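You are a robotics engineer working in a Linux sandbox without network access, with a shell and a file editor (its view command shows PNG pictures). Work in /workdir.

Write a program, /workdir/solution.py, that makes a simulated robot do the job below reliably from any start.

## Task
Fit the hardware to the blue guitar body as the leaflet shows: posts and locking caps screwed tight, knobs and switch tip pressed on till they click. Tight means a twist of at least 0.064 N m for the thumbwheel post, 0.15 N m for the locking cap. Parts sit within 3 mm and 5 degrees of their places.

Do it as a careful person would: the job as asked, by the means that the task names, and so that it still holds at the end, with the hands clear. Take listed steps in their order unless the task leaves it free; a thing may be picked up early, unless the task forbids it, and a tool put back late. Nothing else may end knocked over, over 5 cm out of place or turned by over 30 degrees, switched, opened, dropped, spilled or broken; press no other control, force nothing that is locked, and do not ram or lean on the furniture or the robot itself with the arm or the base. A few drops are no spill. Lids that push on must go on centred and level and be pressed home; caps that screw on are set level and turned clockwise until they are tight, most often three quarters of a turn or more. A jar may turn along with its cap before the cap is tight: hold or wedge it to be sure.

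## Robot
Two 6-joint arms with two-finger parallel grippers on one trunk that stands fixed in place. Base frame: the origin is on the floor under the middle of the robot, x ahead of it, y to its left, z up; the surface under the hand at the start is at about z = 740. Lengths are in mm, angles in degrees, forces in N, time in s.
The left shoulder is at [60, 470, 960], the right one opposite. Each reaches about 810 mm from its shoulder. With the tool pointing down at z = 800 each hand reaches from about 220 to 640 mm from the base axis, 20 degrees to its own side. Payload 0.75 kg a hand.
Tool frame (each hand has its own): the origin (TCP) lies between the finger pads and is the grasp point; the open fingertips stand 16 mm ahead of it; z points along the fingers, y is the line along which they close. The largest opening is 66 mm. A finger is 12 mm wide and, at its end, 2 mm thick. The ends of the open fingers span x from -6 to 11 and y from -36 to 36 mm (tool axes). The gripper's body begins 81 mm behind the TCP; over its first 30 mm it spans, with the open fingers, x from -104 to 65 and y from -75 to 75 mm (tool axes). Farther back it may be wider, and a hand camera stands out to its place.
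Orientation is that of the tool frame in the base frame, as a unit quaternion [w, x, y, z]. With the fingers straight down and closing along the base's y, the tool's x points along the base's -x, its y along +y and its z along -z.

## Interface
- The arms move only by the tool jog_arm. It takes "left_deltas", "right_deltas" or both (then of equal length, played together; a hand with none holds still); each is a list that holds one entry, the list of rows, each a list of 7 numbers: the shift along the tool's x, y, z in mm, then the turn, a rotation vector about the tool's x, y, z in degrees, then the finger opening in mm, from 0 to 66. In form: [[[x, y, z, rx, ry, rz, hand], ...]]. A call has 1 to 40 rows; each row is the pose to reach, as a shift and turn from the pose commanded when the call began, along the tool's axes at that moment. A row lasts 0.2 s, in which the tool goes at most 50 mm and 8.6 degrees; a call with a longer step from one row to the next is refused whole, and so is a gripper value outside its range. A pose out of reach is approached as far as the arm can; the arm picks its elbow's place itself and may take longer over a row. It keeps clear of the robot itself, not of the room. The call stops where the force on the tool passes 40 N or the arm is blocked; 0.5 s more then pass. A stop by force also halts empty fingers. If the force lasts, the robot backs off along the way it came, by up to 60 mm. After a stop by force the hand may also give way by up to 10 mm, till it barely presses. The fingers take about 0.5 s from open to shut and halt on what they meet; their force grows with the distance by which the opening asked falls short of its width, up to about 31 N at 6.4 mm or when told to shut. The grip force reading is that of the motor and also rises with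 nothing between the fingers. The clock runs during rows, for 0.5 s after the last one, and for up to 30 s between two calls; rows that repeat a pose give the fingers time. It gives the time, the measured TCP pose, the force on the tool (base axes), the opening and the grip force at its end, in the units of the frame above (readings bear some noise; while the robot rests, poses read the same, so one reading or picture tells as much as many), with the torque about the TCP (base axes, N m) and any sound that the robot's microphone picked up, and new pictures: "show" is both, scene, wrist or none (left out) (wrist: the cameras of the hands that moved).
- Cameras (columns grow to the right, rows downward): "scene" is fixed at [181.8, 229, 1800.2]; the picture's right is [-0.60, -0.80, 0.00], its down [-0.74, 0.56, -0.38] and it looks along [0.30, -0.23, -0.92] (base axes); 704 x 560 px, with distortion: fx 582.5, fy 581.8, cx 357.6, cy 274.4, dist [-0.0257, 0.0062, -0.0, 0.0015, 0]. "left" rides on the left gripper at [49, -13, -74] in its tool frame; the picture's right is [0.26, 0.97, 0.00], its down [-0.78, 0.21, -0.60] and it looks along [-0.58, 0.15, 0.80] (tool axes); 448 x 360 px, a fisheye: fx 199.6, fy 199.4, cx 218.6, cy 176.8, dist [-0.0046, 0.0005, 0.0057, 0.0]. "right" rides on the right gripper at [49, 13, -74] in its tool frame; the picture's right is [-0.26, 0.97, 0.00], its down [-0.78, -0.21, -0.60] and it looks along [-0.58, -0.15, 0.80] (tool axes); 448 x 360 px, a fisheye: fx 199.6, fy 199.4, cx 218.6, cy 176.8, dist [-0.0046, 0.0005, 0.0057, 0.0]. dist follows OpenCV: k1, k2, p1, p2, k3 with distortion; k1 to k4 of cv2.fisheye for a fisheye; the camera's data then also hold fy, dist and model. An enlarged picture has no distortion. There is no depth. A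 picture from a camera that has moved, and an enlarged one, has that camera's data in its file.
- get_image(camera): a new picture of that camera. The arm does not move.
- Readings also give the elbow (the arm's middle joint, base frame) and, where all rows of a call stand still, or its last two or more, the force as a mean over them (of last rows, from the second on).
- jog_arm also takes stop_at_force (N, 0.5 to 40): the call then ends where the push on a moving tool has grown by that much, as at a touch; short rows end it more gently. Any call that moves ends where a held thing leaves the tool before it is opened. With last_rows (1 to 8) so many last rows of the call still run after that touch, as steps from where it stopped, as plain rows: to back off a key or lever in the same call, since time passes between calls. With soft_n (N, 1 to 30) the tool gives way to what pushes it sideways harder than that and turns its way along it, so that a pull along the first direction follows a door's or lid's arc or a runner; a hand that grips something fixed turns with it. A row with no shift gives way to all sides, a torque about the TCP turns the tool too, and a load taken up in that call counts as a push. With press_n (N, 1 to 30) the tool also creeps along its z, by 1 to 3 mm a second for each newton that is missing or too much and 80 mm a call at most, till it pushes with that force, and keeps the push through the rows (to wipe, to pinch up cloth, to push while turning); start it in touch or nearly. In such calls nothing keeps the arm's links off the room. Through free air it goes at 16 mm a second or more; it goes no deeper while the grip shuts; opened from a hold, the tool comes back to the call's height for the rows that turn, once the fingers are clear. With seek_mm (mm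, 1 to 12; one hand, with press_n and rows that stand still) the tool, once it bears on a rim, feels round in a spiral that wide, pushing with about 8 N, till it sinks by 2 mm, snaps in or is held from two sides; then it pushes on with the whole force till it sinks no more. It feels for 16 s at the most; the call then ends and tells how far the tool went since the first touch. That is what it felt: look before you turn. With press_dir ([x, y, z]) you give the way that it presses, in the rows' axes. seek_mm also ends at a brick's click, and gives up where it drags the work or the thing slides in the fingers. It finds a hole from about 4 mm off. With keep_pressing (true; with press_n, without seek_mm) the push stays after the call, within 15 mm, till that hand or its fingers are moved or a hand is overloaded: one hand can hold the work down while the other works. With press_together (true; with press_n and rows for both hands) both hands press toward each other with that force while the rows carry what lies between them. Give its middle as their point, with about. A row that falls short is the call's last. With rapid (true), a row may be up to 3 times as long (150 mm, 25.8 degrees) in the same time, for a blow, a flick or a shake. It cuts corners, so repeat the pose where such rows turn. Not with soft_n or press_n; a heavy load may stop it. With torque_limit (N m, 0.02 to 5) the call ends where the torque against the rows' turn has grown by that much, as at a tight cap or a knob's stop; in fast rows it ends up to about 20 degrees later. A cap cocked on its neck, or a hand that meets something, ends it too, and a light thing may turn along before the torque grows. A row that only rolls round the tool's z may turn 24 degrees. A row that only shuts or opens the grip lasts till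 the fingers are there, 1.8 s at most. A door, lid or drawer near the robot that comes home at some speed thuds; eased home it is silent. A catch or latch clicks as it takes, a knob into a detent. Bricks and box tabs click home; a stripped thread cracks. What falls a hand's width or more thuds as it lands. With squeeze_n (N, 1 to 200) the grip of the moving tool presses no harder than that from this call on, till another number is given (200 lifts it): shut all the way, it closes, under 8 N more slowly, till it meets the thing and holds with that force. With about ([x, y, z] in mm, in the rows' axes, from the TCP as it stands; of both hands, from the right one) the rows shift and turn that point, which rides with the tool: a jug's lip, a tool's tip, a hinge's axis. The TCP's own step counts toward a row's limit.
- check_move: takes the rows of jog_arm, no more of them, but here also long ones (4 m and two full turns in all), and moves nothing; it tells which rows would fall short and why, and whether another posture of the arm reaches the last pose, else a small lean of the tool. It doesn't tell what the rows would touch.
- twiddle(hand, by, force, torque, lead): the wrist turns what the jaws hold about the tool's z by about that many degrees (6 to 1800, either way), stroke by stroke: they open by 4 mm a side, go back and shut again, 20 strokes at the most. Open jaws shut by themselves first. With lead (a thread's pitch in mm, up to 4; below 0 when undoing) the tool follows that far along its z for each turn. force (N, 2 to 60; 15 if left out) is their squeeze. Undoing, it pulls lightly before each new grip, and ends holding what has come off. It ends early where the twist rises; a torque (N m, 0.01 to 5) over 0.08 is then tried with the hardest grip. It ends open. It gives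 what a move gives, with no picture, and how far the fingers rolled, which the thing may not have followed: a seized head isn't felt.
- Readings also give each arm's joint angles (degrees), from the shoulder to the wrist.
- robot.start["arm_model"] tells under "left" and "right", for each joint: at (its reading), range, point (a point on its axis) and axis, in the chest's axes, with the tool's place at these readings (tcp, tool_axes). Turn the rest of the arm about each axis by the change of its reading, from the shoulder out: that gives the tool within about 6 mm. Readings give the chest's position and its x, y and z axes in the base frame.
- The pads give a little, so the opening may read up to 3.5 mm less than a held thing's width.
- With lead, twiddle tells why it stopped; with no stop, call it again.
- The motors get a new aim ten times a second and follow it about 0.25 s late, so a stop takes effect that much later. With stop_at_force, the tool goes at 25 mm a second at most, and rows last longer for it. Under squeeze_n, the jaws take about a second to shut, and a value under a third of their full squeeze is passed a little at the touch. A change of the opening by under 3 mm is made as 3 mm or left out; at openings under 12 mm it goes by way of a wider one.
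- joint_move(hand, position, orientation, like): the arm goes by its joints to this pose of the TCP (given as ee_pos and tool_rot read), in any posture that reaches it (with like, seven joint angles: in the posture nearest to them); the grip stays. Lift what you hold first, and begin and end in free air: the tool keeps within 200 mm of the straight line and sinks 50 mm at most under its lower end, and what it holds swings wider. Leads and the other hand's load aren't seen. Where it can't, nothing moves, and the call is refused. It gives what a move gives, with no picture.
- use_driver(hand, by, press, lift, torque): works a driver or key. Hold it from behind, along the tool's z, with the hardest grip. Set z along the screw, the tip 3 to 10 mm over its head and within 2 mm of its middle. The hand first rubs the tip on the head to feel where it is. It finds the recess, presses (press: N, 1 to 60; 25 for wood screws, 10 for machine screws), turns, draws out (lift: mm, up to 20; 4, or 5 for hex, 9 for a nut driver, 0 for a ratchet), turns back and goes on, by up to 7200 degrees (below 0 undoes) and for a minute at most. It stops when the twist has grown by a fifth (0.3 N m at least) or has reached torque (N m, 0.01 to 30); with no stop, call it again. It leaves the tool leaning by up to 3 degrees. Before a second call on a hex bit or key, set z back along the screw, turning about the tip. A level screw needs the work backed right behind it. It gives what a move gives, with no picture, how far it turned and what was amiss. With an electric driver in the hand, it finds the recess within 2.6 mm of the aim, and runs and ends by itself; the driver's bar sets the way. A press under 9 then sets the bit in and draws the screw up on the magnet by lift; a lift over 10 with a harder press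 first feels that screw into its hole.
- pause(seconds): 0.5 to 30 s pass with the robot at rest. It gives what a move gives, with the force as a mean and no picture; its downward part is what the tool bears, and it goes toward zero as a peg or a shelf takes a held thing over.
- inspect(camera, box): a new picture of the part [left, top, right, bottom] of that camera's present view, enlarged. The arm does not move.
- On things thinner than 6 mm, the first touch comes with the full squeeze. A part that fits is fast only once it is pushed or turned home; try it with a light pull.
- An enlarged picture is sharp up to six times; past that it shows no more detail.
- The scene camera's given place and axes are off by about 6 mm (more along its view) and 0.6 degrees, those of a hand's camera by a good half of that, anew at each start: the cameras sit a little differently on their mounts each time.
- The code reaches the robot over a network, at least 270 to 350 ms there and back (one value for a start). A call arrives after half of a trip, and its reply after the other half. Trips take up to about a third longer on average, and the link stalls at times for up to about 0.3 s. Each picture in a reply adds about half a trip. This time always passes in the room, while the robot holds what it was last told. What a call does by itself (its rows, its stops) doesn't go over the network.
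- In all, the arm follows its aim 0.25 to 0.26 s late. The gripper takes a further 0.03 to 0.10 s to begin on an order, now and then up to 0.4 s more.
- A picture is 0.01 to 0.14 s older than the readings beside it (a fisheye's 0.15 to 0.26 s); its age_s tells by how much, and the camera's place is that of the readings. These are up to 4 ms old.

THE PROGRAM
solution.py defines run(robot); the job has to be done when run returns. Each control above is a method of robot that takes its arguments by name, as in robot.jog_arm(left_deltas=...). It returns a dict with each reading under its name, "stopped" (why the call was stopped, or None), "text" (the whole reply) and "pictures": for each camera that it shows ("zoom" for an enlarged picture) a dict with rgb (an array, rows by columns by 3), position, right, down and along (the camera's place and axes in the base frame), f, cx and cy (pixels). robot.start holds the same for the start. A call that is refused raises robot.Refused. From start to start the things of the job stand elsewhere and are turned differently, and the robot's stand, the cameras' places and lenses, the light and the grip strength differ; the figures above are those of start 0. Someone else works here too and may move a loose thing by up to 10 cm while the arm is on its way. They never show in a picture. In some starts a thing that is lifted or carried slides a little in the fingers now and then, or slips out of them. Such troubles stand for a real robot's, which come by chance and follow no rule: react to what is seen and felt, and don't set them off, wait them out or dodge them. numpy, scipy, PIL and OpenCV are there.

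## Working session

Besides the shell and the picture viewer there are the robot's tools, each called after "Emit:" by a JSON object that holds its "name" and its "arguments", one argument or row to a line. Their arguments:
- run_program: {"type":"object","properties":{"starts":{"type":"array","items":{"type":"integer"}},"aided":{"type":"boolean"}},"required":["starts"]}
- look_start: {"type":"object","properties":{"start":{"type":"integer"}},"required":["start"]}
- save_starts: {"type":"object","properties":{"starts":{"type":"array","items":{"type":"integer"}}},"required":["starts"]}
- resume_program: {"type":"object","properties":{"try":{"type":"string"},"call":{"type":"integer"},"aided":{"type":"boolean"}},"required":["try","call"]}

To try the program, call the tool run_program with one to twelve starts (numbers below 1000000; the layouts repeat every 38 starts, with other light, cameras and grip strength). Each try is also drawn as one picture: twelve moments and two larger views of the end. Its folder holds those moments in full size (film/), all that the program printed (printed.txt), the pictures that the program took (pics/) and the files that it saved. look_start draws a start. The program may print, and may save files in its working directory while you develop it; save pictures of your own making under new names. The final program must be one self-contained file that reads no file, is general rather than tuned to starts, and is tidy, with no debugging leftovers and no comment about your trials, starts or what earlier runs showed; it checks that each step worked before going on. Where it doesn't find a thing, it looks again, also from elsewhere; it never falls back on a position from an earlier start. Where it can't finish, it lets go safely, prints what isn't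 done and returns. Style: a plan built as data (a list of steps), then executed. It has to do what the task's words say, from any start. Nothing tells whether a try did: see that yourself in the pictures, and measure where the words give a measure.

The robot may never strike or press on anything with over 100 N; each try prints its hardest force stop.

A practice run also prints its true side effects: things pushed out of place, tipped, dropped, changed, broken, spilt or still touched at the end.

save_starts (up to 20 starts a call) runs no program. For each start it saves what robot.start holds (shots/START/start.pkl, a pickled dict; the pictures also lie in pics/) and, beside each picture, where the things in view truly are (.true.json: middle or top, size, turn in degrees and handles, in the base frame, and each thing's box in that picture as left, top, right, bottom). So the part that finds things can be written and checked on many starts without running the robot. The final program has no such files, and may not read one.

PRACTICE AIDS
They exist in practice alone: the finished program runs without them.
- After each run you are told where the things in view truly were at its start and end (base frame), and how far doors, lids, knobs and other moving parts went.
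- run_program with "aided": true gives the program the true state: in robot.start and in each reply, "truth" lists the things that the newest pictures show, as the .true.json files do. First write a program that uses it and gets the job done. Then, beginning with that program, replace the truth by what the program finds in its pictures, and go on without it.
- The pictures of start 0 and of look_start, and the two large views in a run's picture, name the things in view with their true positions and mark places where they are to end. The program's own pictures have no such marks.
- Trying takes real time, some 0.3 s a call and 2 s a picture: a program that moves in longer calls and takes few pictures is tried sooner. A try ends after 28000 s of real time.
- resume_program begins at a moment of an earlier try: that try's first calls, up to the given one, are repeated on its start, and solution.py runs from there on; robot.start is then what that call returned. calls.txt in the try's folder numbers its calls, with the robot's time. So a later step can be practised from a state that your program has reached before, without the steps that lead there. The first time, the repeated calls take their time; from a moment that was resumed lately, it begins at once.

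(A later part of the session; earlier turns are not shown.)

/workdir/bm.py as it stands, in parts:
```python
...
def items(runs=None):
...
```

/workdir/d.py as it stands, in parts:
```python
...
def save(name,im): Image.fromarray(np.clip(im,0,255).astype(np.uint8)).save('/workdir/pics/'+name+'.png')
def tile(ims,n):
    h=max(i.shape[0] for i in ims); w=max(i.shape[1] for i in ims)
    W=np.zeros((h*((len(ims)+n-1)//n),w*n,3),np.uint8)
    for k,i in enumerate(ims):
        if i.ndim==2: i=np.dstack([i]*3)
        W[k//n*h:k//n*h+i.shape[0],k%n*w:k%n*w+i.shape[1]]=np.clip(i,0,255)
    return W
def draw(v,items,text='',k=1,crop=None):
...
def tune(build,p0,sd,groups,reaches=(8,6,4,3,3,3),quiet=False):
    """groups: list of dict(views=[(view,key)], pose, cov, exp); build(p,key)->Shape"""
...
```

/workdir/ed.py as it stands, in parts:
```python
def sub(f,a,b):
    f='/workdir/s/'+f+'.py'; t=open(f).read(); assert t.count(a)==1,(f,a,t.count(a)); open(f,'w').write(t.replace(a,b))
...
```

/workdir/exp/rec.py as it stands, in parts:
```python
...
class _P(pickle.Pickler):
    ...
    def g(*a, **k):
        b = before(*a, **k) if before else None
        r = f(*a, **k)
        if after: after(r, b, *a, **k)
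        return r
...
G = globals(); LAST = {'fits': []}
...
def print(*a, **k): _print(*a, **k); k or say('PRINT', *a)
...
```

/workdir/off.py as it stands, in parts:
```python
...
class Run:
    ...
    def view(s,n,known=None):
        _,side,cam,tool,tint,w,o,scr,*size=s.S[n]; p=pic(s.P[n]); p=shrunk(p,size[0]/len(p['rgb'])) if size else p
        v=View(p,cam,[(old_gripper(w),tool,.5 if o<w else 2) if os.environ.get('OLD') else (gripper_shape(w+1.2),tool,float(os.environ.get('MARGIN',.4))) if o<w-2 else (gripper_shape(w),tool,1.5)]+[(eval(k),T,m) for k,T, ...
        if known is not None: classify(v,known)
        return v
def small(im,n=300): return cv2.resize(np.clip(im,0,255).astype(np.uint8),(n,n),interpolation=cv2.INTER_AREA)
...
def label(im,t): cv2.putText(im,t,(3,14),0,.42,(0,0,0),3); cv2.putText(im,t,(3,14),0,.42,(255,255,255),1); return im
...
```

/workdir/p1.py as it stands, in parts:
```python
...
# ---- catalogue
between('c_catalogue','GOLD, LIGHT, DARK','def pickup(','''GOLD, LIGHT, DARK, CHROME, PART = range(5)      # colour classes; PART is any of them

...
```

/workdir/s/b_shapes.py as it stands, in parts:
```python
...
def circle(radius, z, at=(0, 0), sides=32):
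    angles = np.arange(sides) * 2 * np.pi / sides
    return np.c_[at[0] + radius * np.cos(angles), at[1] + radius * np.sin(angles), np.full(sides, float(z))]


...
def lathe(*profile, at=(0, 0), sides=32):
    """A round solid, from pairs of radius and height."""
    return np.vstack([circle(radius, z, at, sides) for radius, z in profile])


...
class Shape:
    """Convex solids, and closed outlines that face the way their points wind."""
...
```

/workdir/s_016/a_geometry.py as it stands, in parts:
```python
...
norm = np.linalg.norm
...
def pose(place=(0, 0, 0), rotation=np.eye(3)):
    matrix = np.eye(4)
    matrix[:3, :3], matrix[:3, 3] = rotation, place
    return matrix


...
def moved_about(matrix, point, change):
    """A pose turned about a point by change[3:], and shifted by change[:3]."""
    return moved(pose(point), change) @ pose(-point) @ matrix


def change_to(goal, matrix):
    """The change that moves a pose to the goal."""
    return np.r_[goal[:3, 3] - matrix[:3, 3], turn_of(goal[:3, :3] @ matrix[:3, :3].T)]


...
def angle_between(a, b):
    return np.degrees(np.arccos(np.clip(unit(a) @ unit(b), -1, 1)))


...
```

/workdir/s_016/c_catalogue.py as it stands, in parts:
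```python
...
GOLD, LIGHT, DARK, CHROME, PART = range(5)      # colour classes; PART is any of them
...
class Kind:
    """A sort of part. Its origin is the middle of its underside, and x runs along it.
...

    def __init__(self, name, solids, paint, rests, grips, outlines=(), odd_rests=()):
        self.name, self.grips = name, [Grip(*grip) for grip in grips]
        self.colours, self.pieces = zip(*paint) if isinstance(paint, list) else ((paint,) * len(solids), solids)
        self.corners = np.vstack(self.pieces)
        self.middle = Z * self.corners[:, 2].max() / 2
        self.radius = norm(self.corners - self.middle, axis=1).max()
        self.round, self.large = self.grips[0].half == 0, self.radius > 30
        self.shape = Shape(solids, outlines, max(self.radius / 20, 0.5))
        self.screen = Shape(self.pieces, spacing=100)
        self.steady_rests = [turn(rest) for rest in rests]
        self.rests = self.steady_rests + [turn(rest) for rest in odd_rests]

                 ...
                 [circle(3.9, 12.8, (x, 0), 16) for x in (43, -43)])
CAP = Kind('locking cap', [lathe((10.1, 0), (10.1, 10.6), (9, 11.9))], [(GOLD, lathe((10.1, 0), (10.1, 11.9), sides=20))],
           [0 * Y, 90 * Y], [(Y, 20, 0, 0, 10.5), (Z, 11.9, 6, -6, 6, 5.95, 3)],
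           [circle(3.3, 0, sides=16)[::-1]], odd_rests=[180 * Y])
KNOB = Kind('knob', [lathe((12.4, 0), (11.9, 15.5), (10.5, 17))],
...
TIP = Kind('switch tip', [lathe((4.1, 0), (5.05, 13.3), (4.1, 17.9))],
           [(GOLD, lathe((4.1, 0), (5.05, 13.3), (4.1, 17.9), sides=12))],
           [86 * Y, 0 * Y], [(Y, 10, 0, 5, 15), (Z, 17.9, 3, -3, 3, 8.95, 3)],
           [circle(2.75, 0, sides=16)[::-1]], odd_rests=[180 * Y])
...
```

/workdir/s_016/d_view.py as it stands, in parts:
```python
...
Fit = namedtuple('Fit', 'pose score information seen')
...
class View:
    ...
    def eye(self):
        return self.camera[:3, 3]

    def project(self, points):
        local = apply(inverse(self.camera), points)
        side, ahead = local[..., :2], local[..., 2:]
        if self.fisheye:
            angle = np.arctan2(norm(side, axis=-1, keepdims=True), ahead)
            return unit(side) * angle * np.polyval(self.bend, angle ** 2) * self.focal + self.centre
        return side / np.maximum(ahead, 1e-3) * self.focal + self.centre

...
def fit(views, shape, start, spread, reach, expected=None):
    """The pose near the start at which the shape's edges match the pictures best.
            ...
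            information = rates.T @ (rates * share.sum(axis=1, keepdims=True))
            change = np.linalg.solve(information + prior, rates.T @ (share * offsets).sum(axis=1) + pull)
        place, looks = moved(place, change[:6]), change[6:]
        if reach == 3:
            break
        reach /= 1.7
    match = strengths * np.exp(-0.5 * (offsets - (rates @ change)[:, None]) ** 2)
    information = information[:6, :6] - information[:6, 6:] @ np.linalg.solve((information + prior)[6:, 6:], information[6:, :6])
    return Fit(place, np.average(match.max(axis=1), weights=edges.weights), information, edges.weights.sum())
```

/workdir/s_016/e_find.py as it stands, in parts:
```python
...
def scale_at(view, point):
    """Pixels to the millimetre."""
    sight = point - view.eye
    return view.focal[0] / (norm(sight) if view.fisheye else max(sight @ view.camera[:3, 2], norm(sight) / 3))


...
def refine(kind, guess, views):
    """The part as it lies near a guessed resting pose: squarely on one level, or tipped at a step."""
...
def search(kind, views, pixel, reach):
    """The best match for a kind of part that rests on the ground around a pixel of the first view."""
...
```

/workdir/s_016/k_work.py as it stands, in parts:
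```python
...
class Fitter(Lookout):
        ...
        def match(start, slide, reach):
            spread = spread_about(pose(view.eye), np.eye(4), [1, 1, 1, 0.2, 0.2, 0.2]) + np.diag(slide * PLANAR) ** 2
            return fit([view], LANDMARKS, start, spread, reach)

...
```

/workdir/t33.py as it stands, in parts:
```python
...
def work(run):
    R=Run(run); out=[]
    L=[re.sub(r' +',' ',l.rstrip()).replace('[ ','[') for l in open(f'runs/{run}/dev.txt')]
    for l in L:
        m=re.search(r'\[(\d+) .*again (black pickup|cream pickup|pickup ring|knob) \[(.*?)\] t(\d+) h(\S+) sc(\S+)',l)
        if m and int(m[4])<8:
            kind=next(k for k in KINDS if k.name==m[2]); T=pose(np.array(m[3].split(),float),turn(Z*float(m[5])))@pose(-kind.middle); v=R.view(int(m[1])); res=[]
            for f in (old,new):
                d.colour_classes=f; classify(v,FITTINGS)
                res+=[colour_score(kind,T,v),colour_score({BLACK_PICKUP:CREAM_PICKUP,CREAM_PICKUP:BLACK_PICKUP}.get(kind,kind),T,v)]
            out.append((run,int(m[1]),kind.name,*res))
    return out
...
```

```bash
cd /workdir; cat s/b_shapes.py; cat s/h_bench.py
```

```text
# -------------------------------------------------------------------- shapes

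def circle(radius, z, at=(0, 0), sides=32):
    angles = np.arange(sides) * 2 * np.pi / sides
    return np.c_[at[0] + radius * np.cos(angles), at[1] + radius * np.sin(angles), np.full(sides, float(z))]


def oblong(half_x, half_y, z, at=(0, 0), radius=0.0):
    """The outline of a level rectangle with rounded corners."""
    arc = np.radians(np.linspace(0, 90, 6 if radius else 1))
    points = [(sx * (half_x - radius) + radius * np.cos(a + k * np.pi / 2),
               sy * (half_y - radius) + radius * np.sin(a + k * np.pi / 2))
              for k, (sx, sy) in enumerate(((1, 1), (-1, 1), (-1, -1), (1, -1))) for a in arc]
    return np.c_[np.add(points, at), np.full(len(points), float(z))]


def lathe(*profile, at=(0, 0), sides=32):
    """A round solid, from pairs of radius and height."""
    return np.vstack([circle(radius, z, at, sides) for radius, z in profile])


def block(half_x, half_y, bottom, top, at=(0, 0), radius=0.0):
    return np.vstack([oblong(half_x, half_y, z, at, radius) for z in (bottom, top)])


class Shape:
    """Convex solids, and closed outlines that face the way their points wind."""

    def __init__(self, solids, outlines=(), spacing=1.0):
        self.solids, self.outlines, self.planes, edges = [], outlines, [], []
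        for points in solids:
            hull = ConvexHull(points)
            self.solids.append(points[hull.vertices])
            self.planes.append(np.unique(hull.equations.round(5) + 0.0, axis=0))
            normals = hull.equations[:, :3]
            for face, (corners, neighbours) in enumerate(zip(hull.simplices, hull.neighbors)):
                edges += [(*points[np.delete(corners, k)], normals[face], normals[other])
                          for k, other in enumerate(neighbours)
                          if other > face and normals[face] @ normals[other] < 0.99999]
        for points in outlines:
            following = np.roll(points, -1, axis=0)
            facing = unit(np.cross(points, following).sum(axis=0))
            edges += [(a, b, facing, facing) for a, b in zip(points, following)]
        samples = []
        for a, b, left, right in edges:
            count = int(norm(b - a) / spacing + 0.999)
            samples += [(a + (b - a) * (k + 0.5) / count, (b - a) / count, left, right) for k in range(count)]
        self.points, self.steps, self.left, self.right = np.array(samples).transpose(1, 0, 2)
        self.sharp = (self.left * self.right).sum(axis=1) < np.cos(np.radians(35))
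        self.sharp |= (self.left == self.right).all(axis=1)
        self.radius = norm(self.points, axis=1).max()

    def contains(self, points, margin=0.0):
        """Which of the points lie in the solids, grown by the margin."""
        return np.any([(points @ planes[:, :3].T + planes[:, 3] < margin).all(axis=1) for planes in self.planes], axis=0)

    def hides(self, points, eye, margin=-0.15):
        """Which of the points the solids, grown by the margin, hide from the eye."""
        hidden = np.zeros(len(points), bool)
        for planes in self.planes:
            outside = points @ planes[:, :3].T + planes[:, 3] - margin
            rate = (eye - points) @ planes[:, :3].T
            crossing = -outside / np.where(abs(rate) < 1e-9, 1e-9, rate)
            enter = np.where(rate < 0, crossing, 0).max(axis=1)
            leave = np.where(rate >= 0, crossing, 1).min(axis=1)
            hidden |= np.maximum(enter, 0) < np.minimum(leave, 1)
        return hidden

    def cast(self, eye, rays):
        """For each ray from the eye, the solid that it meets first (-1 for none) and the normal there."""
        nearest, solids, normals = np.full(len(rays), np.inf), np.full(len(rays), -1), np.zeros_like(rays)
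        for number, planes in enumerate(self.planes):
            rate = planes[:, :3] @ rays.T + 1e-12
            crossing = -(planes[:, :3] @ eye + planes[:, 3])[:, None] / rate
            entries, leave = np.where(rate < 0, crossing, 0), np.where(rate < 0, np.inf, crossing).min(axis=0)
            hit = np.flatnonzero(entries.max(axis=0) < np.minimum(leave, nearest))
            nearest[hit], solids[hit] = entries[:, hit].max(axis=0), number
            normals[hit] = planes[entries[:, hit].argmax(axis=0), :3]
        return solids, normals

    def visible_edges(self, eye):
        """The edge samples seen from the eye, and whether each lies on a silhouette."""
        sight = eye - self.points
        left, right = (sight * self.left).sum(axis=1) > 0, (sight * self.right).sum(axis=1) > 0
        seen = np.flatnonzero((left != right) | (self.sharp & left & right))
        if len(self.planes) > 1 or self.sharp.all():
            seen = seen[~self.hides(self.points[seen], eye)]
        return seen, (left != right)[seen]


def joined(*groups, spacing=1.0):
    """One shape made of copies of others. Each group is a shape, a height and its places."""
    copies = [(shape, (*at, z)) for shape, z, places in groups for at in places]
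    return Shape([solid + shift for shape, shift in copies for solid in shape.solids],
                 [outline + shift for shape, shift in copies for outline in shape.outlines], spacing)


class Bench:
    """What is known of the things on the bench."""

    def __init__(self):
        self.loose, self.fitted = [], []
        self.leaflet, self.leaflet_width = pose((190, 0, 0)), 1.8
        self.platform = -240

    def screens(self, without=()):
        """What may hide the body's landmarks from a camera."""
        return [(part.kind.screen, part.pose, 1) for part in self.fitted if part.kind.shape not in without]

    def note(self, parts):
        """Add loose parts, in place of those that were thought to lie there."""
        def displaces(part, other):
            if part.kind.resembles(other.kind):
                return norm(middle_of(other) - middle_of(part)) < 7
            back = inverse(part.pose)
            return other.kind.radius < part.kind.radius and part.kind.screen.hides(
                apply(back, [middle_of(other)]), apply(back, middle_of(other) - 99 * Z), 1)[0]

        for part in parts:
            self.loose = [other for other in self.loose if not displaces(part, other)] + [part]

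    def mate(self, part=None):
        """Note the one part that is on its place but not yet fitted, or that there is none."""
        self.loose = [other for other in self.loose if not other.mated] + [part] * (part is not None)
        return part

    def of_kind(self, kind):
        return [part for part in self.loose if part.kind is kind]

    def forget(self, part):
        self.loose = [other for other in self.loose if other is not part]

    def solids(self, heeded=lambda part: True):
        return FITTINGS + [apply(part.pose, piece) for part in self.loose + self.fitted if heeded(part)
                           for piece in part.kind.pieces]

    def obstacles(self, without=None):
        relief = Relief(GROUND.heights)
        for solid in self.solids(lambda part: part is not without):
            relief.add(solid)
        for back in range(-4, 145, 4):
            half = 212 * self.leaflet_width + 6
            relief.add(apply(self.leaflet, oblong(90, half, TABLE + 1.8 * (back + 8), (back + 90, 0))))
        relief.add(oblong(200, 700, 45, (self.platform - 200, 0)))
        relief.add(oblong(700, 50, 600, (0, WALL - 50)))
        return Obstacles(relief)


class Obstacles:
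    """Tells how much room a gripper has."""

    def __init__(self, relief):
        self.relief, self.near, self.wary, self.wide = relief, *(relief.widened(margin) for margin in (1, 3, 9))

    def clearance(self, relief, tools, points):
        points = np.swapaxes(tools[..., :3, :3].astype(np.float32) @ points.T.astype(np.float32)
                             + tools[..., :3, 3:].astype(np.float32), -1, -2)
        return (points[..., 2] - relief.at(points)).min(axis=-1)

    def tightness(self, tools, opening):
        """How tight it is around the gripper at each pose; infinite if it touches something."""
        fingers = finger_points(opening)
        least = np.minimum(self.clearance(self.near, tools, fingers), self.clearance(self.wide, tools, HOUSING) - 3)
        costs = 0.6 * ramp(least, 2, 0.4) + (self.clearance(self.wary, tools, fingers) < 0) + (least < 0.4) * (6 - 2 * least)
        return np.where(least > -1.5, costs, np.inf)

    def headroom(self, tools, opening, load=np.zeros((0, 3))):
        """How high the gripper and its load are over everything near them."""
        return self.clearance(self.wide, tools, np.vstack([finger_points(opening)[::2], HOUSING, load]))

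    def in_sight(self, eyes, point):
        """Whether nothing rises into the lines from a point to the eyes."""
        lines = point + unit(eyes - point)[..., None, :] * np.geomspace(22, 250, 24)[:, None]
        return (lines[..., 2] > self.wary.at(lines)).all(axis=-1)
```

```bash
cd /workdir; cat > t36.py <<'EOF'
from off import *
import re
groups=[]
for run in ['016_start1','016_start30','016_start41','016_start43','016_start53','016_start55','015_start22','015_start27']:
    R=Run(run); last={}
    for n,who,name,start,a,r in R.F:
        if name=='CAP.shape' and who=='measure' and n in R.S: last[n]=max(last.get(n,r),r,key=lambda r:r[1])
    for n,r in list(last.items())[::2][:5]:
        if r[1]>.5: groups.append(dict(views=[(R.view(n),0)],pose=r[0],exp=r[0],cov=[1,1,1,3,3,3]))
print(len(groups))
def build(p,k): return Shape([lathe((p[0],0),(10.1,p[1]),(10.1,p[2]),(p[3],11.9))],[circle(3.9,0,sides=16)[::-1]],.6)
def score(sh): return np.array([fit([g['views'][0][0]],sh,g['exp'],[1,1,1,3,3,3],8).score for g in groups])
print('old',score(CAP.shape).mean())
for p in [(9,1.2,10.6,9),(9.3,.8,10.6,9),(9,1.2,10.8,9),(9.5,.6,10.6,9),(9,1.5,10.4,9)]: print(p,score(build(p,0)).mean())
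tune(build,[9,1.2,10.6,9],.5,groups)
R=Run('016_start49'); G=[]; ims=[]
last={}
for n,who,name,start,a,r in R.F:
    if name=='CAP.shape' and who=='measure' and n in (945,948,955,1080,1082,1215,1217): last[n]=max(last.get(n,r),r,key=lambda r:r[1])
for n,r in last.items():
    T=r[0] if r[0][2,2]<0 else r[0]@moved_about(np.eye(4),CAP.middle,np.r_[0,0,0,180*Y]); v=R.view(n)
    sh=Shape([lathe((9,0),(10.1,1.2),(10.1,10.6),(9,11.9))],[circle(3.9,0,sides=16)[::-1]],.6)
    f=fit([v],sh,T,[2,2,2,5,5,5],12); G.append(dict(views=[(v,0)],pose=f.pose,exp=f.pose,cov=[1,1,1,3,3,3])); ims.append(cv2.resize(draw(v,[(sh,f.pose)],'%d %.2f'%(n,f.score),2),(380,380),interpolation=cv2.INTER_AREA))
def build2(p,k): return Shape([lathe((p[0],0),(10.1,p[1]),(10.1,10.6),(9,11.9))],[circle(p[2],0,sides=24)[::-1],circle(p[3],.7,sides=24)[::-1]],.6)
tune(build2,[9,1.2,3.9,3.2],.5,G)
save('a',tile(ims,4))
EOF
python3 t36.py
```

```text
27
old 0.6741012816456512
(9, 1.2, 10.6, 9) 0.6588286223207619
(9.3, 0.8, 10.6, 9) 0.6582384039976711
(9, 1.2, 10.8, 9) 0.6505982050515384
(9.5, 0.6, 10.6, 9) 0.6582118192781998
(9, 1.5, 10.4, 9) 0.6642475839947598
p [ 9.    0.97 10.35  9.  ] 
  sd [0.5  0.12 0.06 0.01] score 0.68
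p [9.13 1.07 4.03 3.3 ] 
  sd [0.02 0.04 0.02 0.02] score 0.73
```

View /workdir/pics/a.png

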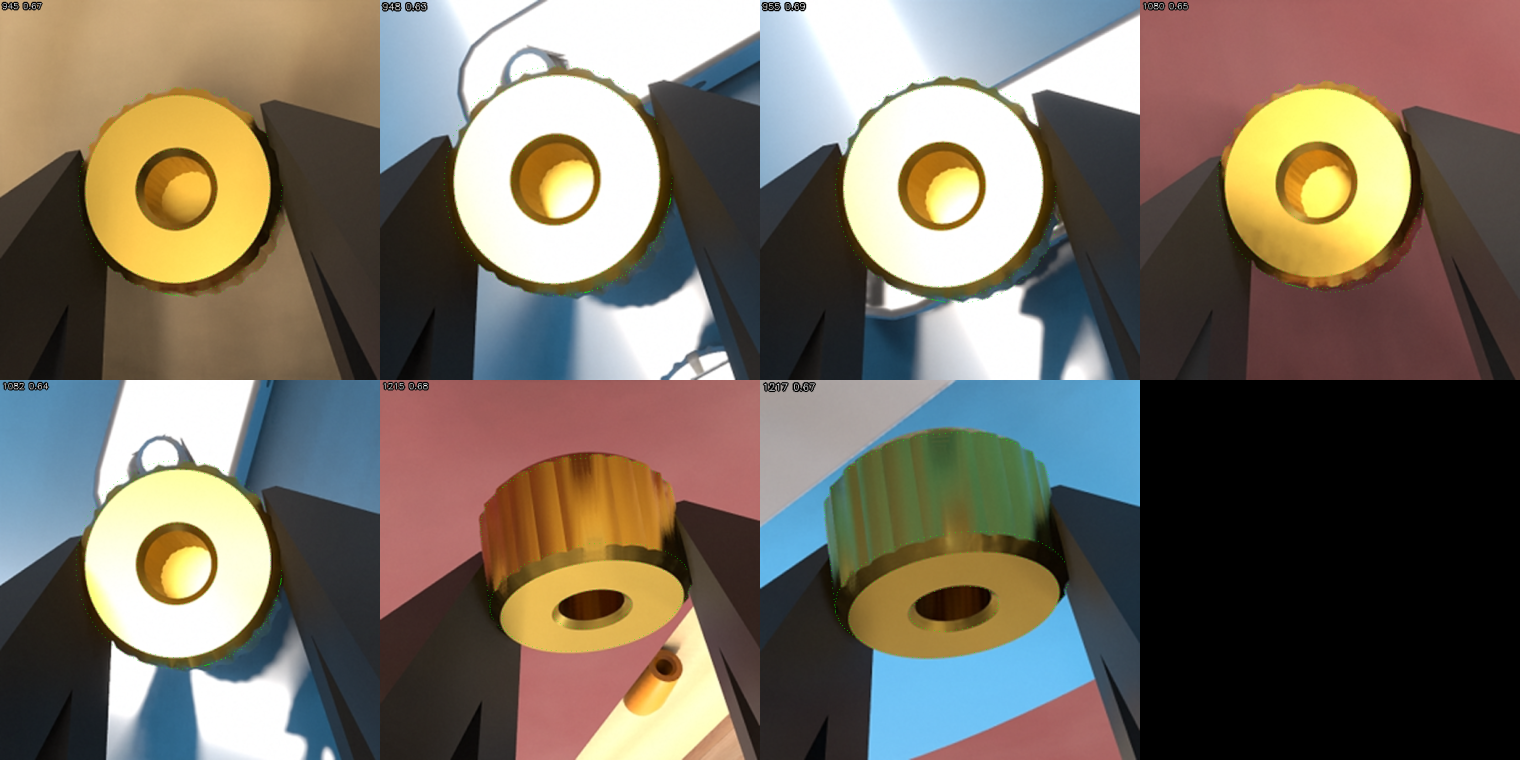

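```bash
cd /workdir; cat ed.py; cat > p2.py <<'EOF'
from ed import *
sub('b_shapes','''    """Convex solids, and closed outlines that face the way their points wind."""

    def __init__(self, solids, outlines=(), spacing=1.0):
        self.solids, self.outlines, self.planes, edges = [], outlines, [], []
''','''    """Convex solids, and closed outlines that face the way their points wind. Along its blanks no edge may show."""

    def __init__(self, solids, outlines=(), spacing=1.0, blanks=()):
        self.solids, self.outlines, self.planes, edges = [], outlines, [], []
        self.blank = Shape([], blanks, spacing) if blanks else None
''')
sub('d_view','''    return Fit(place, np.average(match.max(axis=1), weights=edges.weights), information, edges.weights.sum())
''','''    score, seen = np.average(match.max(axis=1), weights=edges.weights), edges.weights.sum()
    if shape.blank:
        against = fit(views, shape.blank, place, [0.3, 0.3, 0.3, 0.5, 0.5, 0.5], 3)
        score -= max(against.score - 0.2, 0) * against.seen / seen
    return Fit(place, score, information, seen)
''')
sub('c_catalogue','''    def __init__(self, name, solids, paint, rests, grips, outlines=(), odd_rests=()):''','''    def __init__(self, name, solids, paint, rests, grips, outlines=(), odd_rests=(), blanks=()):''')
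sub('c_catalogue','''Shape(solids, outlines, max(self.radius / 20, 0.5))''','''Shape(solids, outlines, max(self.radius / 20, 0.5), blanks)''')
sub('c_catalogue','''CAP = Kind('locking cap', [lathe((10.1, 0), (10.1, 10.6), (9, 11.9))], [(GOLD, lathe((10.1, 0), (10.1, 11.9), sides=20))],
           [0 * Y, 90 * Y], [(Y, 20, 0, 0, 10.5), (Z, 11.9, 6, -6, 6, 5.95, 3)],
           [circle(3.3, 0, sides=16)[::-1]], odd_rests=[180 * Y])''','''CAP = Kind('locking cap', [lathe((9.1, 0), (10.1, 1), (10.1, 10.5), (9, 11.9))],
           [(GOLD, lathe((10.1, 0), (10.1, 11.9), sides=20))],
           [0 * Y, 90 * Y], [(Y, 20, 0, 0, 10.5), (Z, 11.9, 6, -6, 6, 5.95, 3)],
           [circle(4, 0, sides=16)[::-1]], odd_rests=[180 * Y], blanks=[circle(4, 11.9, sides=16)])''')
EOF
python3 p2.py; grep -H "knob.* t1[3-8][0-9] " runs/01[3456]_*/dev.txt | grep -v study | cut -c1-130 | head -30;  grep -H "switch tip.* t\(1[3-8][0-9]\|[0-9]\|[1-4][0-9]\) " runs/01[3456]_*/dev.txt | grep  "found\|again" | cut -c1-130 | head -60
```

```text
def sub(f,a,b):
    f='/workdir/s/'+f+'.py'; t=open(f).read(); assert t.count(a)==1,(f,a,t.count(a)); open(f,'w').write(t.replace(a,b))
def between(f,a,b,new):
    f='/workdir/s/'+f+'.py'; t=open(f).read(); assert t.count(a)==1,(f,a,t.count(a)); i=t.index(a); j=t.index(b,i+1) if b else len(t); open(f,'w').write(t[:i]+new+t[j:])
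runs/013_start3/dev.txt:[48 138]   found knob [ 174.6 -244.2  -37.9] t157 h175 sc0.57
runs/013_start3/dev.txt:[1139 2538] plan knob [ 174.6 -244.2  -37.9] t157 h175 sc0.57 right via knob [ -42.  -374.   -31.3] t88 h-
runs/013_start3/dev.txt:[1141 2543]   again knob [ 178.6 -246.3  -40.8] t156 h179 sc0.53 [ 4.01 -2.08 -2.81]
runs/013_start5/dev.txt:[51 135]   found knob [ 179.7 -279.9  -40.2] t153 h175 sc0.63
runs/013_start5/dev.txt:[924 2248] plan knob [ 179.7 -279.9  -40.2] t153 h175 sc0.63 right via knob [ -82.  -230.   -31.3] t88 h-6
runs/013_start5/dev.txt:[927 2257]   again knob [ 179.5 -278.3  -40.2] t145 h177 sc0.62 [-0.2   1.57 -0.08]
runs/013_start5/dev.txt:[927 2257] plan knob [ 179.5 -278.3  -40.2] t145 h177 sc0.62 right via knob [ -82.  -230.   -31.3] t88 h-9
runs/013_start5/dev.txt:[929 2261]   again knob [ 179.4 -277.2  -39.6] t144 h178 sc0.61 [-0.03  1.08  0.65]
runs/014_start9/dev.txt:[52 132]   found knob [ 170.9 -242.8  -31.2] t143 h32 sc0.56
runs/014_start9/dev.txt:[1385 3032] plan knob [ 170.9 -242.8  -31.2] t143 h32 sc0.56 NONE
runs/015_start27/dev.txt:[64 137]   found knob [  32.9 -479.8  -44.5] t179 h179 sc0.81
runs/015_start27/dev.txt:[1257 2800]   again knob [  32.3 -479.1  -44.5] t179 h-178 sc0.77 [ 1.82  0.51 -4.14]
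runs/015_start27/dev.txt:[1257 2800] plan knob [  32.3 -479.1  -44.5] t179 h-178 sc0.77 w 24.4 right via knob [  30.  -374.   -31.
runs/015_start27/dev.txt:[1259 2805]   again knob [  33.5 -477.7  -44.3] t179 h-171 sc0.76 [1.18 1.48 0.24]
runs/015_start30/dev.txt:[55 138]   found knob [ 170.2 -327.6  -35.2] t142 h179 sc0.60
runs/015_start30/dev.txt:[940 2305] plan knob [ 170.2 -327.6  -35.2] t142 h179 sc0.60 w 24.4 right via knob [ -74.  -230.   -31.3]
runs/015_start30/dev.txt:[942 2311]   again knob [ 175.4 -327.2  -39.4] t142 h175 sc0.47 [ 5.23  0.41 -4.16]
runs/016_start30/dev.txt:[55 135]   found knob [ 172.8 -328.   -37. ] t142 h174 sc0.61
runs/016_start30/dev.txt:[1007 2422] plan knob [ 173.6 -332.1  -37. ] t142 h174 sc0.61 w 24.4 right via knob [ -82.  -222.   -31.3
runs/016_start41/dev.txt:[62 151]   found knob [ 175.9 -247.4  -38.4] t151 h170 sc0.60
runs/016_start41/dev.txt:[1380 2982] plan knob [ 175.9 -247.4  -38.4] t151 h170 sc0.60 w 24.4 right via knob [ -42.  -374.   -31.3
runs/016_start41/dev.txt:[1382 2987]   again knob [ 177.8 -246.6  -40.2] t152 h172 sc0.56 [ 1.9   0.75 -1.83]
runs/016_start43/dev.txt:[52 126]   found knob [ 176.5 -278.5  -38. ] t149 h174 sc0.66
runs/016_start43/dev.txt:[1034 2502] plan knob [ 176.5 -278.5  -38. ] t149 h174 sc0.66 w 24.4 right via knob [ -82.  -230.   -31.3
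runs/016_start43/dev.txt:[1037 2511]   again knob [ 178.8 -278.3  -39.8] t140 h179 sc0.60 [ 2.28  0.19 -1.73]
runs/016_start43/dev.txt:[1037 2511] plan knob [ 178.8 -278.3  -39.8] t140 h179 sc0.60 w 24.4 right via knob [ -82.  -230.   -31.3
runs/016_start43/dev.txt:[1039 2515]   again knob [ 177.6 -277.2  -39.2] t139 h-179 sc0.55 [-1.22  1.08  0.53]
runs/013_start16/dev.txt:[44 128]   found switch tip [-175.9 -219.7  -44. ] t0 h-3 sc0.70
runs/013_start16/dev.txt:[976 2341]   again switch tip [-176.3 -217.4  -35.2] t1 h0 sc0.75 [-0.32  2.28  8.88]
runs/015_start24/dev.txt:[27 94]   found switch tip [-96.1 247.9 -35.1] t180 h-171 sc0.49
runs/015_start31/dev.txt:[29 94]   found switch tip [-105.   246.9  -35.1] t0 h-14 sc0.55
runs/016_start54/dev.txt:[47 126]   found switch tip [-175.8 -225.6  -35.1] t1 h-13 sc0.72
runs/016_start54/dev.txt:[945 2295]   again switch tip [-175.7 -218.8  -44. ] t0 h-1 sc0.77 [ 0.11  6.74 -8.96]
```

```bash
cd /workdir; cat > t37.py <<'EOF'
from off import *
import re
OLD=Kind('locking cap', [lathe((10.1, 0), (10.1, 10.6), (9, 11.9))], [(GOLD, lathe((10.1, 0), (10.1, 11.9), sides=20))],
           [0 * Y, 90 * Y], [(Y, 20, 0, 0, 10.5), (Z, 11.9, 6, -6, 6, 5.95, 3)],
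           [circle(3.3, 0, sides=16)[::-1]], odd_rests=[180 * Y])
ims=[]; rows=[]
for run in sorted(glob.glob('runs/01[56]_start*')):
    run=run[5:]; R=Run(run)
    for l in open(f'runs/{run}/dev.txt'):
        m=re.match(r'\[(\d+) \d+\]\s+again locking cap \[(.*?)\] t(\d+) h(\S+) sc(\S+)',l)
        if not m or int(m[1]) not in R.S: continue
        n=int(m[1]); p=np.array(m[2].split(),float); v=R.view(n,[])
        a=search(OLD,[v],v.project(p),10); b=search(CAP,[v],v.project(p),10)
        fl=refine(CAP,b.pose@moved_about(np.eye(4),CAP.middle,np.r_[0,0,0,180*Y]),[v])
        ta,tb=[angle_between(x.pose[:3,2],Z) for x in (a,b)]
        d=angle_between(a.pose[:3,2],b.pose[:3,2])
        rows.append((a.score,b.score,b.score-fl.score,tb))
        if d>15 or b.score-fl.score<.05 or abs(a.score-b.score)>.06:
            t='%s %d t%.0f %.2f > t%.0f %.2f fl %.2f'%(run.replace('_start','/'),n,ta,a.score,tb,b.score,fl.score); print(t, 'd%.0f'%d)
            ims.append(label(small(draw(v,[(CAP.shape,b.pose)],'',2),300),t))
rows=np.array(rows); print(len(rows),rows.mean(0)); print(np.percentile(rows[:,2],[0,5,25,50]))
save('a',tile(ims[:25],5))
EOF
time python3 t37.py
```

```text
015/21 861 t90 0.67 > t90 0.67 fl 0.63 d0
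015/22 1023 t0 0.76 > t0 0.76 fl 0.71 d0
015/24 1019 t0 0.72 > t0 0.72 fl 0.67 d0
015/26 832 t89 0.66 > t89 0.64 fl 0.61 d0
015/26 845 t89 0.69 > t90 0.70 fl 0.66 d0
015/27 937 t1 0.77 > t0 0.77 fl 0.72 d0
015/28 730 t0 0.66 > t0 0.67 fl 0.63 d0
015/31 799 t180 0.57 > t0 0.60 fl 0.57 d180
016/1 735 t0 0.67 > t0 0.67 fl 0.62 d0
016/30 684 t1 0.66 > t0 0.65 fl 0.61 d0
016/40 1074 t0 0.53 > t0 0.54 fl 0.52 d0
016/40 1078 t30 0.69 > t30 0.69 fl 0.64 d0
016/41 1223 t0 0.74 > t0 0.74 fl 0.69 d0
016/43 717 t0 0.70 > t0 0.70 fl 0.65 d0
016/49 935 t1 0.75 > t179 0.77 fl 0.70 d180
016/49 938 t1 0.83 > t179 0.84 fl 0.76 d180
016/49 1071 t0 0.68 > t180 0.72 fl 0.62 d180
016/49 1073 t0 0.75 > t180 0.77 fl 0.69 d180
016/49 1208 t1 0.70 > t179 0.73 fl 0.64 d180
016/49 1239 t90 0.21 > t90 0.22 fl 0.20 d4
016/53 819 t0 0.73 > t0 0.73 fl 0.68 d0
016/55 1015 t0 0.60 > t0 0.60 fl 0.56 d0
016/55 1162 t1 0.75 > t1 0.76 fl 0.71 d0
016/57 1380 t0 0.56 > t0 0.58 fl 0.54 d0
75 [ 0.73  0.73  0.06 27.05]
[0.01 0.03 0.05 0.06]
real	0m13.611s
user	0m13.480s
sys	0m0.056s
```

View /workdir/pics/a.png

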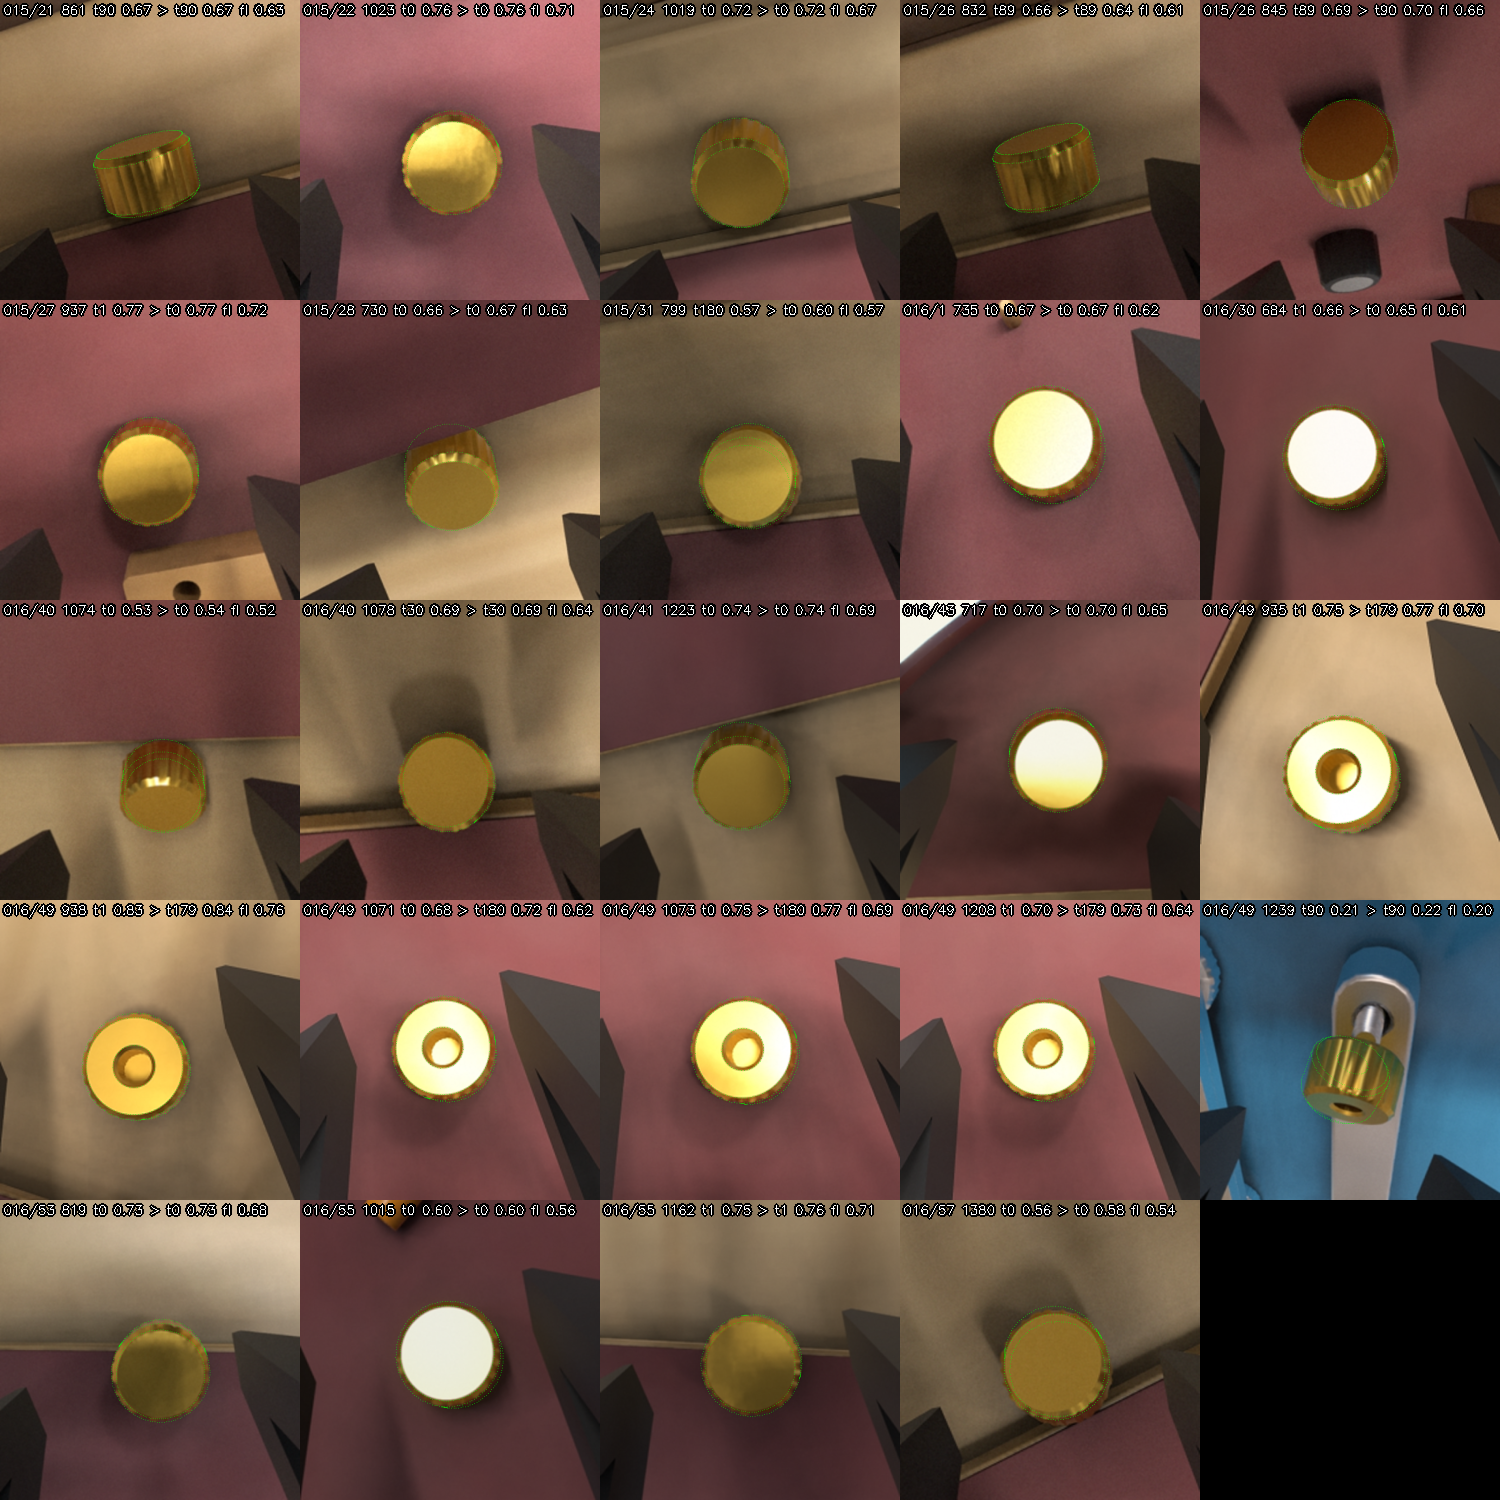

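```bash
cd /workdir; cat > p2.py <<'EOF'
from ed import *
sub('c_catalogue','''           [circle(4, 0, sides=16)[::-1]], odd_rests=[180 * Y], blanks=[circle(4, 11.9, sides=16)])''','''           [circle(4, 0, sides=16)[::-1]] * 2, odd_rests=[180 * Y], blanks=[circle(4, 11.9, sides=16)] * 3)''')
EOF
python3 p2.py; python3 t37.py; cat > t38.py <<'EOF'
from off import *
rows=[]
for run in sorted(glob.glob('runs/01[56]_start*')):
    run=run[5:]; R=Run(run); last={}
    for n,who,name,start,a,r in R.F:
        if name=='CAP.shape' and who=='measure' and n in R.S: last.setdefault(n,(start,a,r))
    for k,(n,(start,a,r)) in enumerate(last.items()):
        if run=='016_start49' and n>990 and k%4: continue
        v=R.view(n); f=fit([v],CAP.shape,start,*a); g=fit([v],CAP.shape,f.pose@moved_about(np.eye(4),CAP.middle,np.r_[0,0,0,180*Y]),*a)
        d=change_to(f.pose,r[0]); rows.append((r[1],f.score,f.score-g.score,*abs(d[:3]),angle_between(f.pose[:3,2],r[0][:3,2])))
        if f.score-g.score<.06 or norm(d[:3])>1: print(run,n,'%.2f %.2f %.2f'%(r[1],f.score,g.score),d)
rows=np.array(rows); print(len(rows),rows.mean(0),np.median(rows,0))
EOF
python3 t38.py
```

```text
015/31 799 t180 0.57 > t0 0.60 fl 0.55 d180
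016/40 1074 t0 0.53 > t0 0.54 fl 0.51 d0
016/49 935 t1 0.75 > t179 0.78 fl 0.55 d180
016/49 938 t1 0.83 > t179 0.86 fl 0.62 d180
016/49 1071 t0 0.68 > t179 0.74 fl 0.47 d179
016/49 1073 t0 0.75 > t180 0.79 fl 0.55 d180
016/49 1208 t1 0.70 > t179 0.74 fl 0.48 d180
016/49 1210 t179 0.81 > t180 0.87 fl 0.63 d1
016/49 1239 t90 0.21 > t90 0.21 fl 0.20 d3
75 [ 0.73  0.73  0.1  27.04]
[0.01 0.05 0.08 0.09]
016_start49 945 0.70 0.28 0.78 [-0.05  0.02 -0.    0.1   0.28  0.29]
016_start49 948 0.64 0.22 0.71 [-0.02 -0.    0.03  0.    0.1   0.09]
016_start49 955 0.71 0.29 0.79 [ 0.01 -0.04  0.02 -0.22 -0.01  0.31]
016_start49 961 0.70 0.27 0.78 [ 0.02 -0.03 -0.03 -0.17 -0.09 -0.02]
016_start49 967 0.66 0.20 0.73 [ 0.35 -0.12 -0.45 -0.94 -1.84 -1.21]
016_start49 975 0.69 0.26 0.79 [ 0.03 -0.04 -0.06 -0.25 -0.17 -0.21]
016_start49 983 0.69 0.27 0.79 [ 0.02 -0.05 -0.02 -0.27 -0.12  0.09]
016_start49 988 0.70 0.28 0.79 [ 0.01 -0.04 -0.02 -0.25 -0.02 -0.1 ]
016_start49 1000 0.68 0.27 0.79 [ 0.02 -0.03 -0.   -0.17 -0.09  0.16]
016_start49 1028 0.70 0.26 0.77 [-0.02  0.01  0.    0.06  0.13 -0.19]
016_start49 1057 0.69 0.28 0.78 [ 0.04 -0.02  0.01 -0.11 -0.18  0.39]
016_start49 1090 0.72 0.30 0.79 [-0.01 -0.04 -0.04 -0.24  0.05 -0.07]
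016_start49 1115 0.71 0.29 0.78 [ 0.01 -0.06 -0.09 -0.38 -0.03 -0.2 ]
016_start49 1145 0.73 0.30 0.79 [ 0.06 -0.03 -0.08 -0.21 -0.25 -0.39]
016_start49 1175 0.72 0.28 0.79 [ 0.07 -0.04 -0.11 -0.29 -0.3  -0.53]
016_start49 1201 0.71 0.28 0.79 [-0.01 -0.04 -0.04 -0.23  0.1  -0.21]
196 [0.66 0.63 0.15 0.07 0.07 0.07 0.61] [0.67 0.67 0.2  0.04 0.05 0.05 0.49]
```

```bash
cd /workdir; cat > t39.py <<'EOF'
from off import *
import re
mk=lambda k,b: Kind('switch tip', [lathe((4.1, 0), (5.05, 13.3), (4.1, 17.9))],
           [(GOLD, lathe((4.1, 0), (5.05, 13.3), (4.1, 17.9), sides=12))],
           [86 * Y, 0 * Y], [(Y, 10, 0, 5, 15), (Z, 17.9, 3, -3, 3, 8.95, 3)],
           [circle(2.75, 0, sides=16)[::-1]]*k, odd_rests=[180 * Y],blanks=[circle(2.75,17.9,sides=16)]*b)
K=[mk(1,0),mk(1,2),mk(2,3)]
ims=[]; rows=[]
for run in sorted(glob.glob('runs/01[56]_start*')):
    run=run[5:]; R=Run(run)
    for l in open(f'runs/{run}/dev.txt'):
        m=re.match(r'\[(\d+) \d+\]\s+again switch tip \[(.*?)\] t(\d+) h(\S+) sc(\S+)',l)
        if not m or int(m[1]) not in R.S: continue
        n=int(m[1]); p=np.array(m[2].split(),float); v=R.view(n,[])
        a=search(K[0],[v],v.project(p),10); fl=a.pose@moved_about(np.eye(4),TIP.middle,np.r_[0,0,0,(172 if abs(a.pose[2,2])<.5 else 180)*Y])
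        s=[refine(k,T,[v]).score for k in K for T in (a.pose,fl)]; rows.append(s)
        t='%s %d '%(run.replace('_start','/'),n)+' '.join('%.0f'%(100*x) for x in s); c=v.project(p); r=int(14*scale_at(v,p)*2)
        ims.append(label(small(draw(v,[(TIP.shape,a.pose)],'',2,(c,r)),250),t))
rows=np.array(rows); print(len(rows),rows.mean(0))
for k in range(3): print(np.percentile(rows[:,2*k]-rows[:,2*k+1],[0,5,10,25,50]))
o=np.argsort(rows[:,0]-rows[:,1])
save('a',tile([ims[i] for i in o[:24]],6))
EOF
time python3 t39.py
```

```text
40 [0.8  0.58 0.78 0.56 0.77 0.54]
[0.07 0.09 0.12 0.16 0.24]
[0.01 0.06 0.1  0.16 0.24]
[-0.03  0.05  0.08  0.14  0.26]
real	0m6.218s
user	0m6.239s
sys	0m0.072s
```

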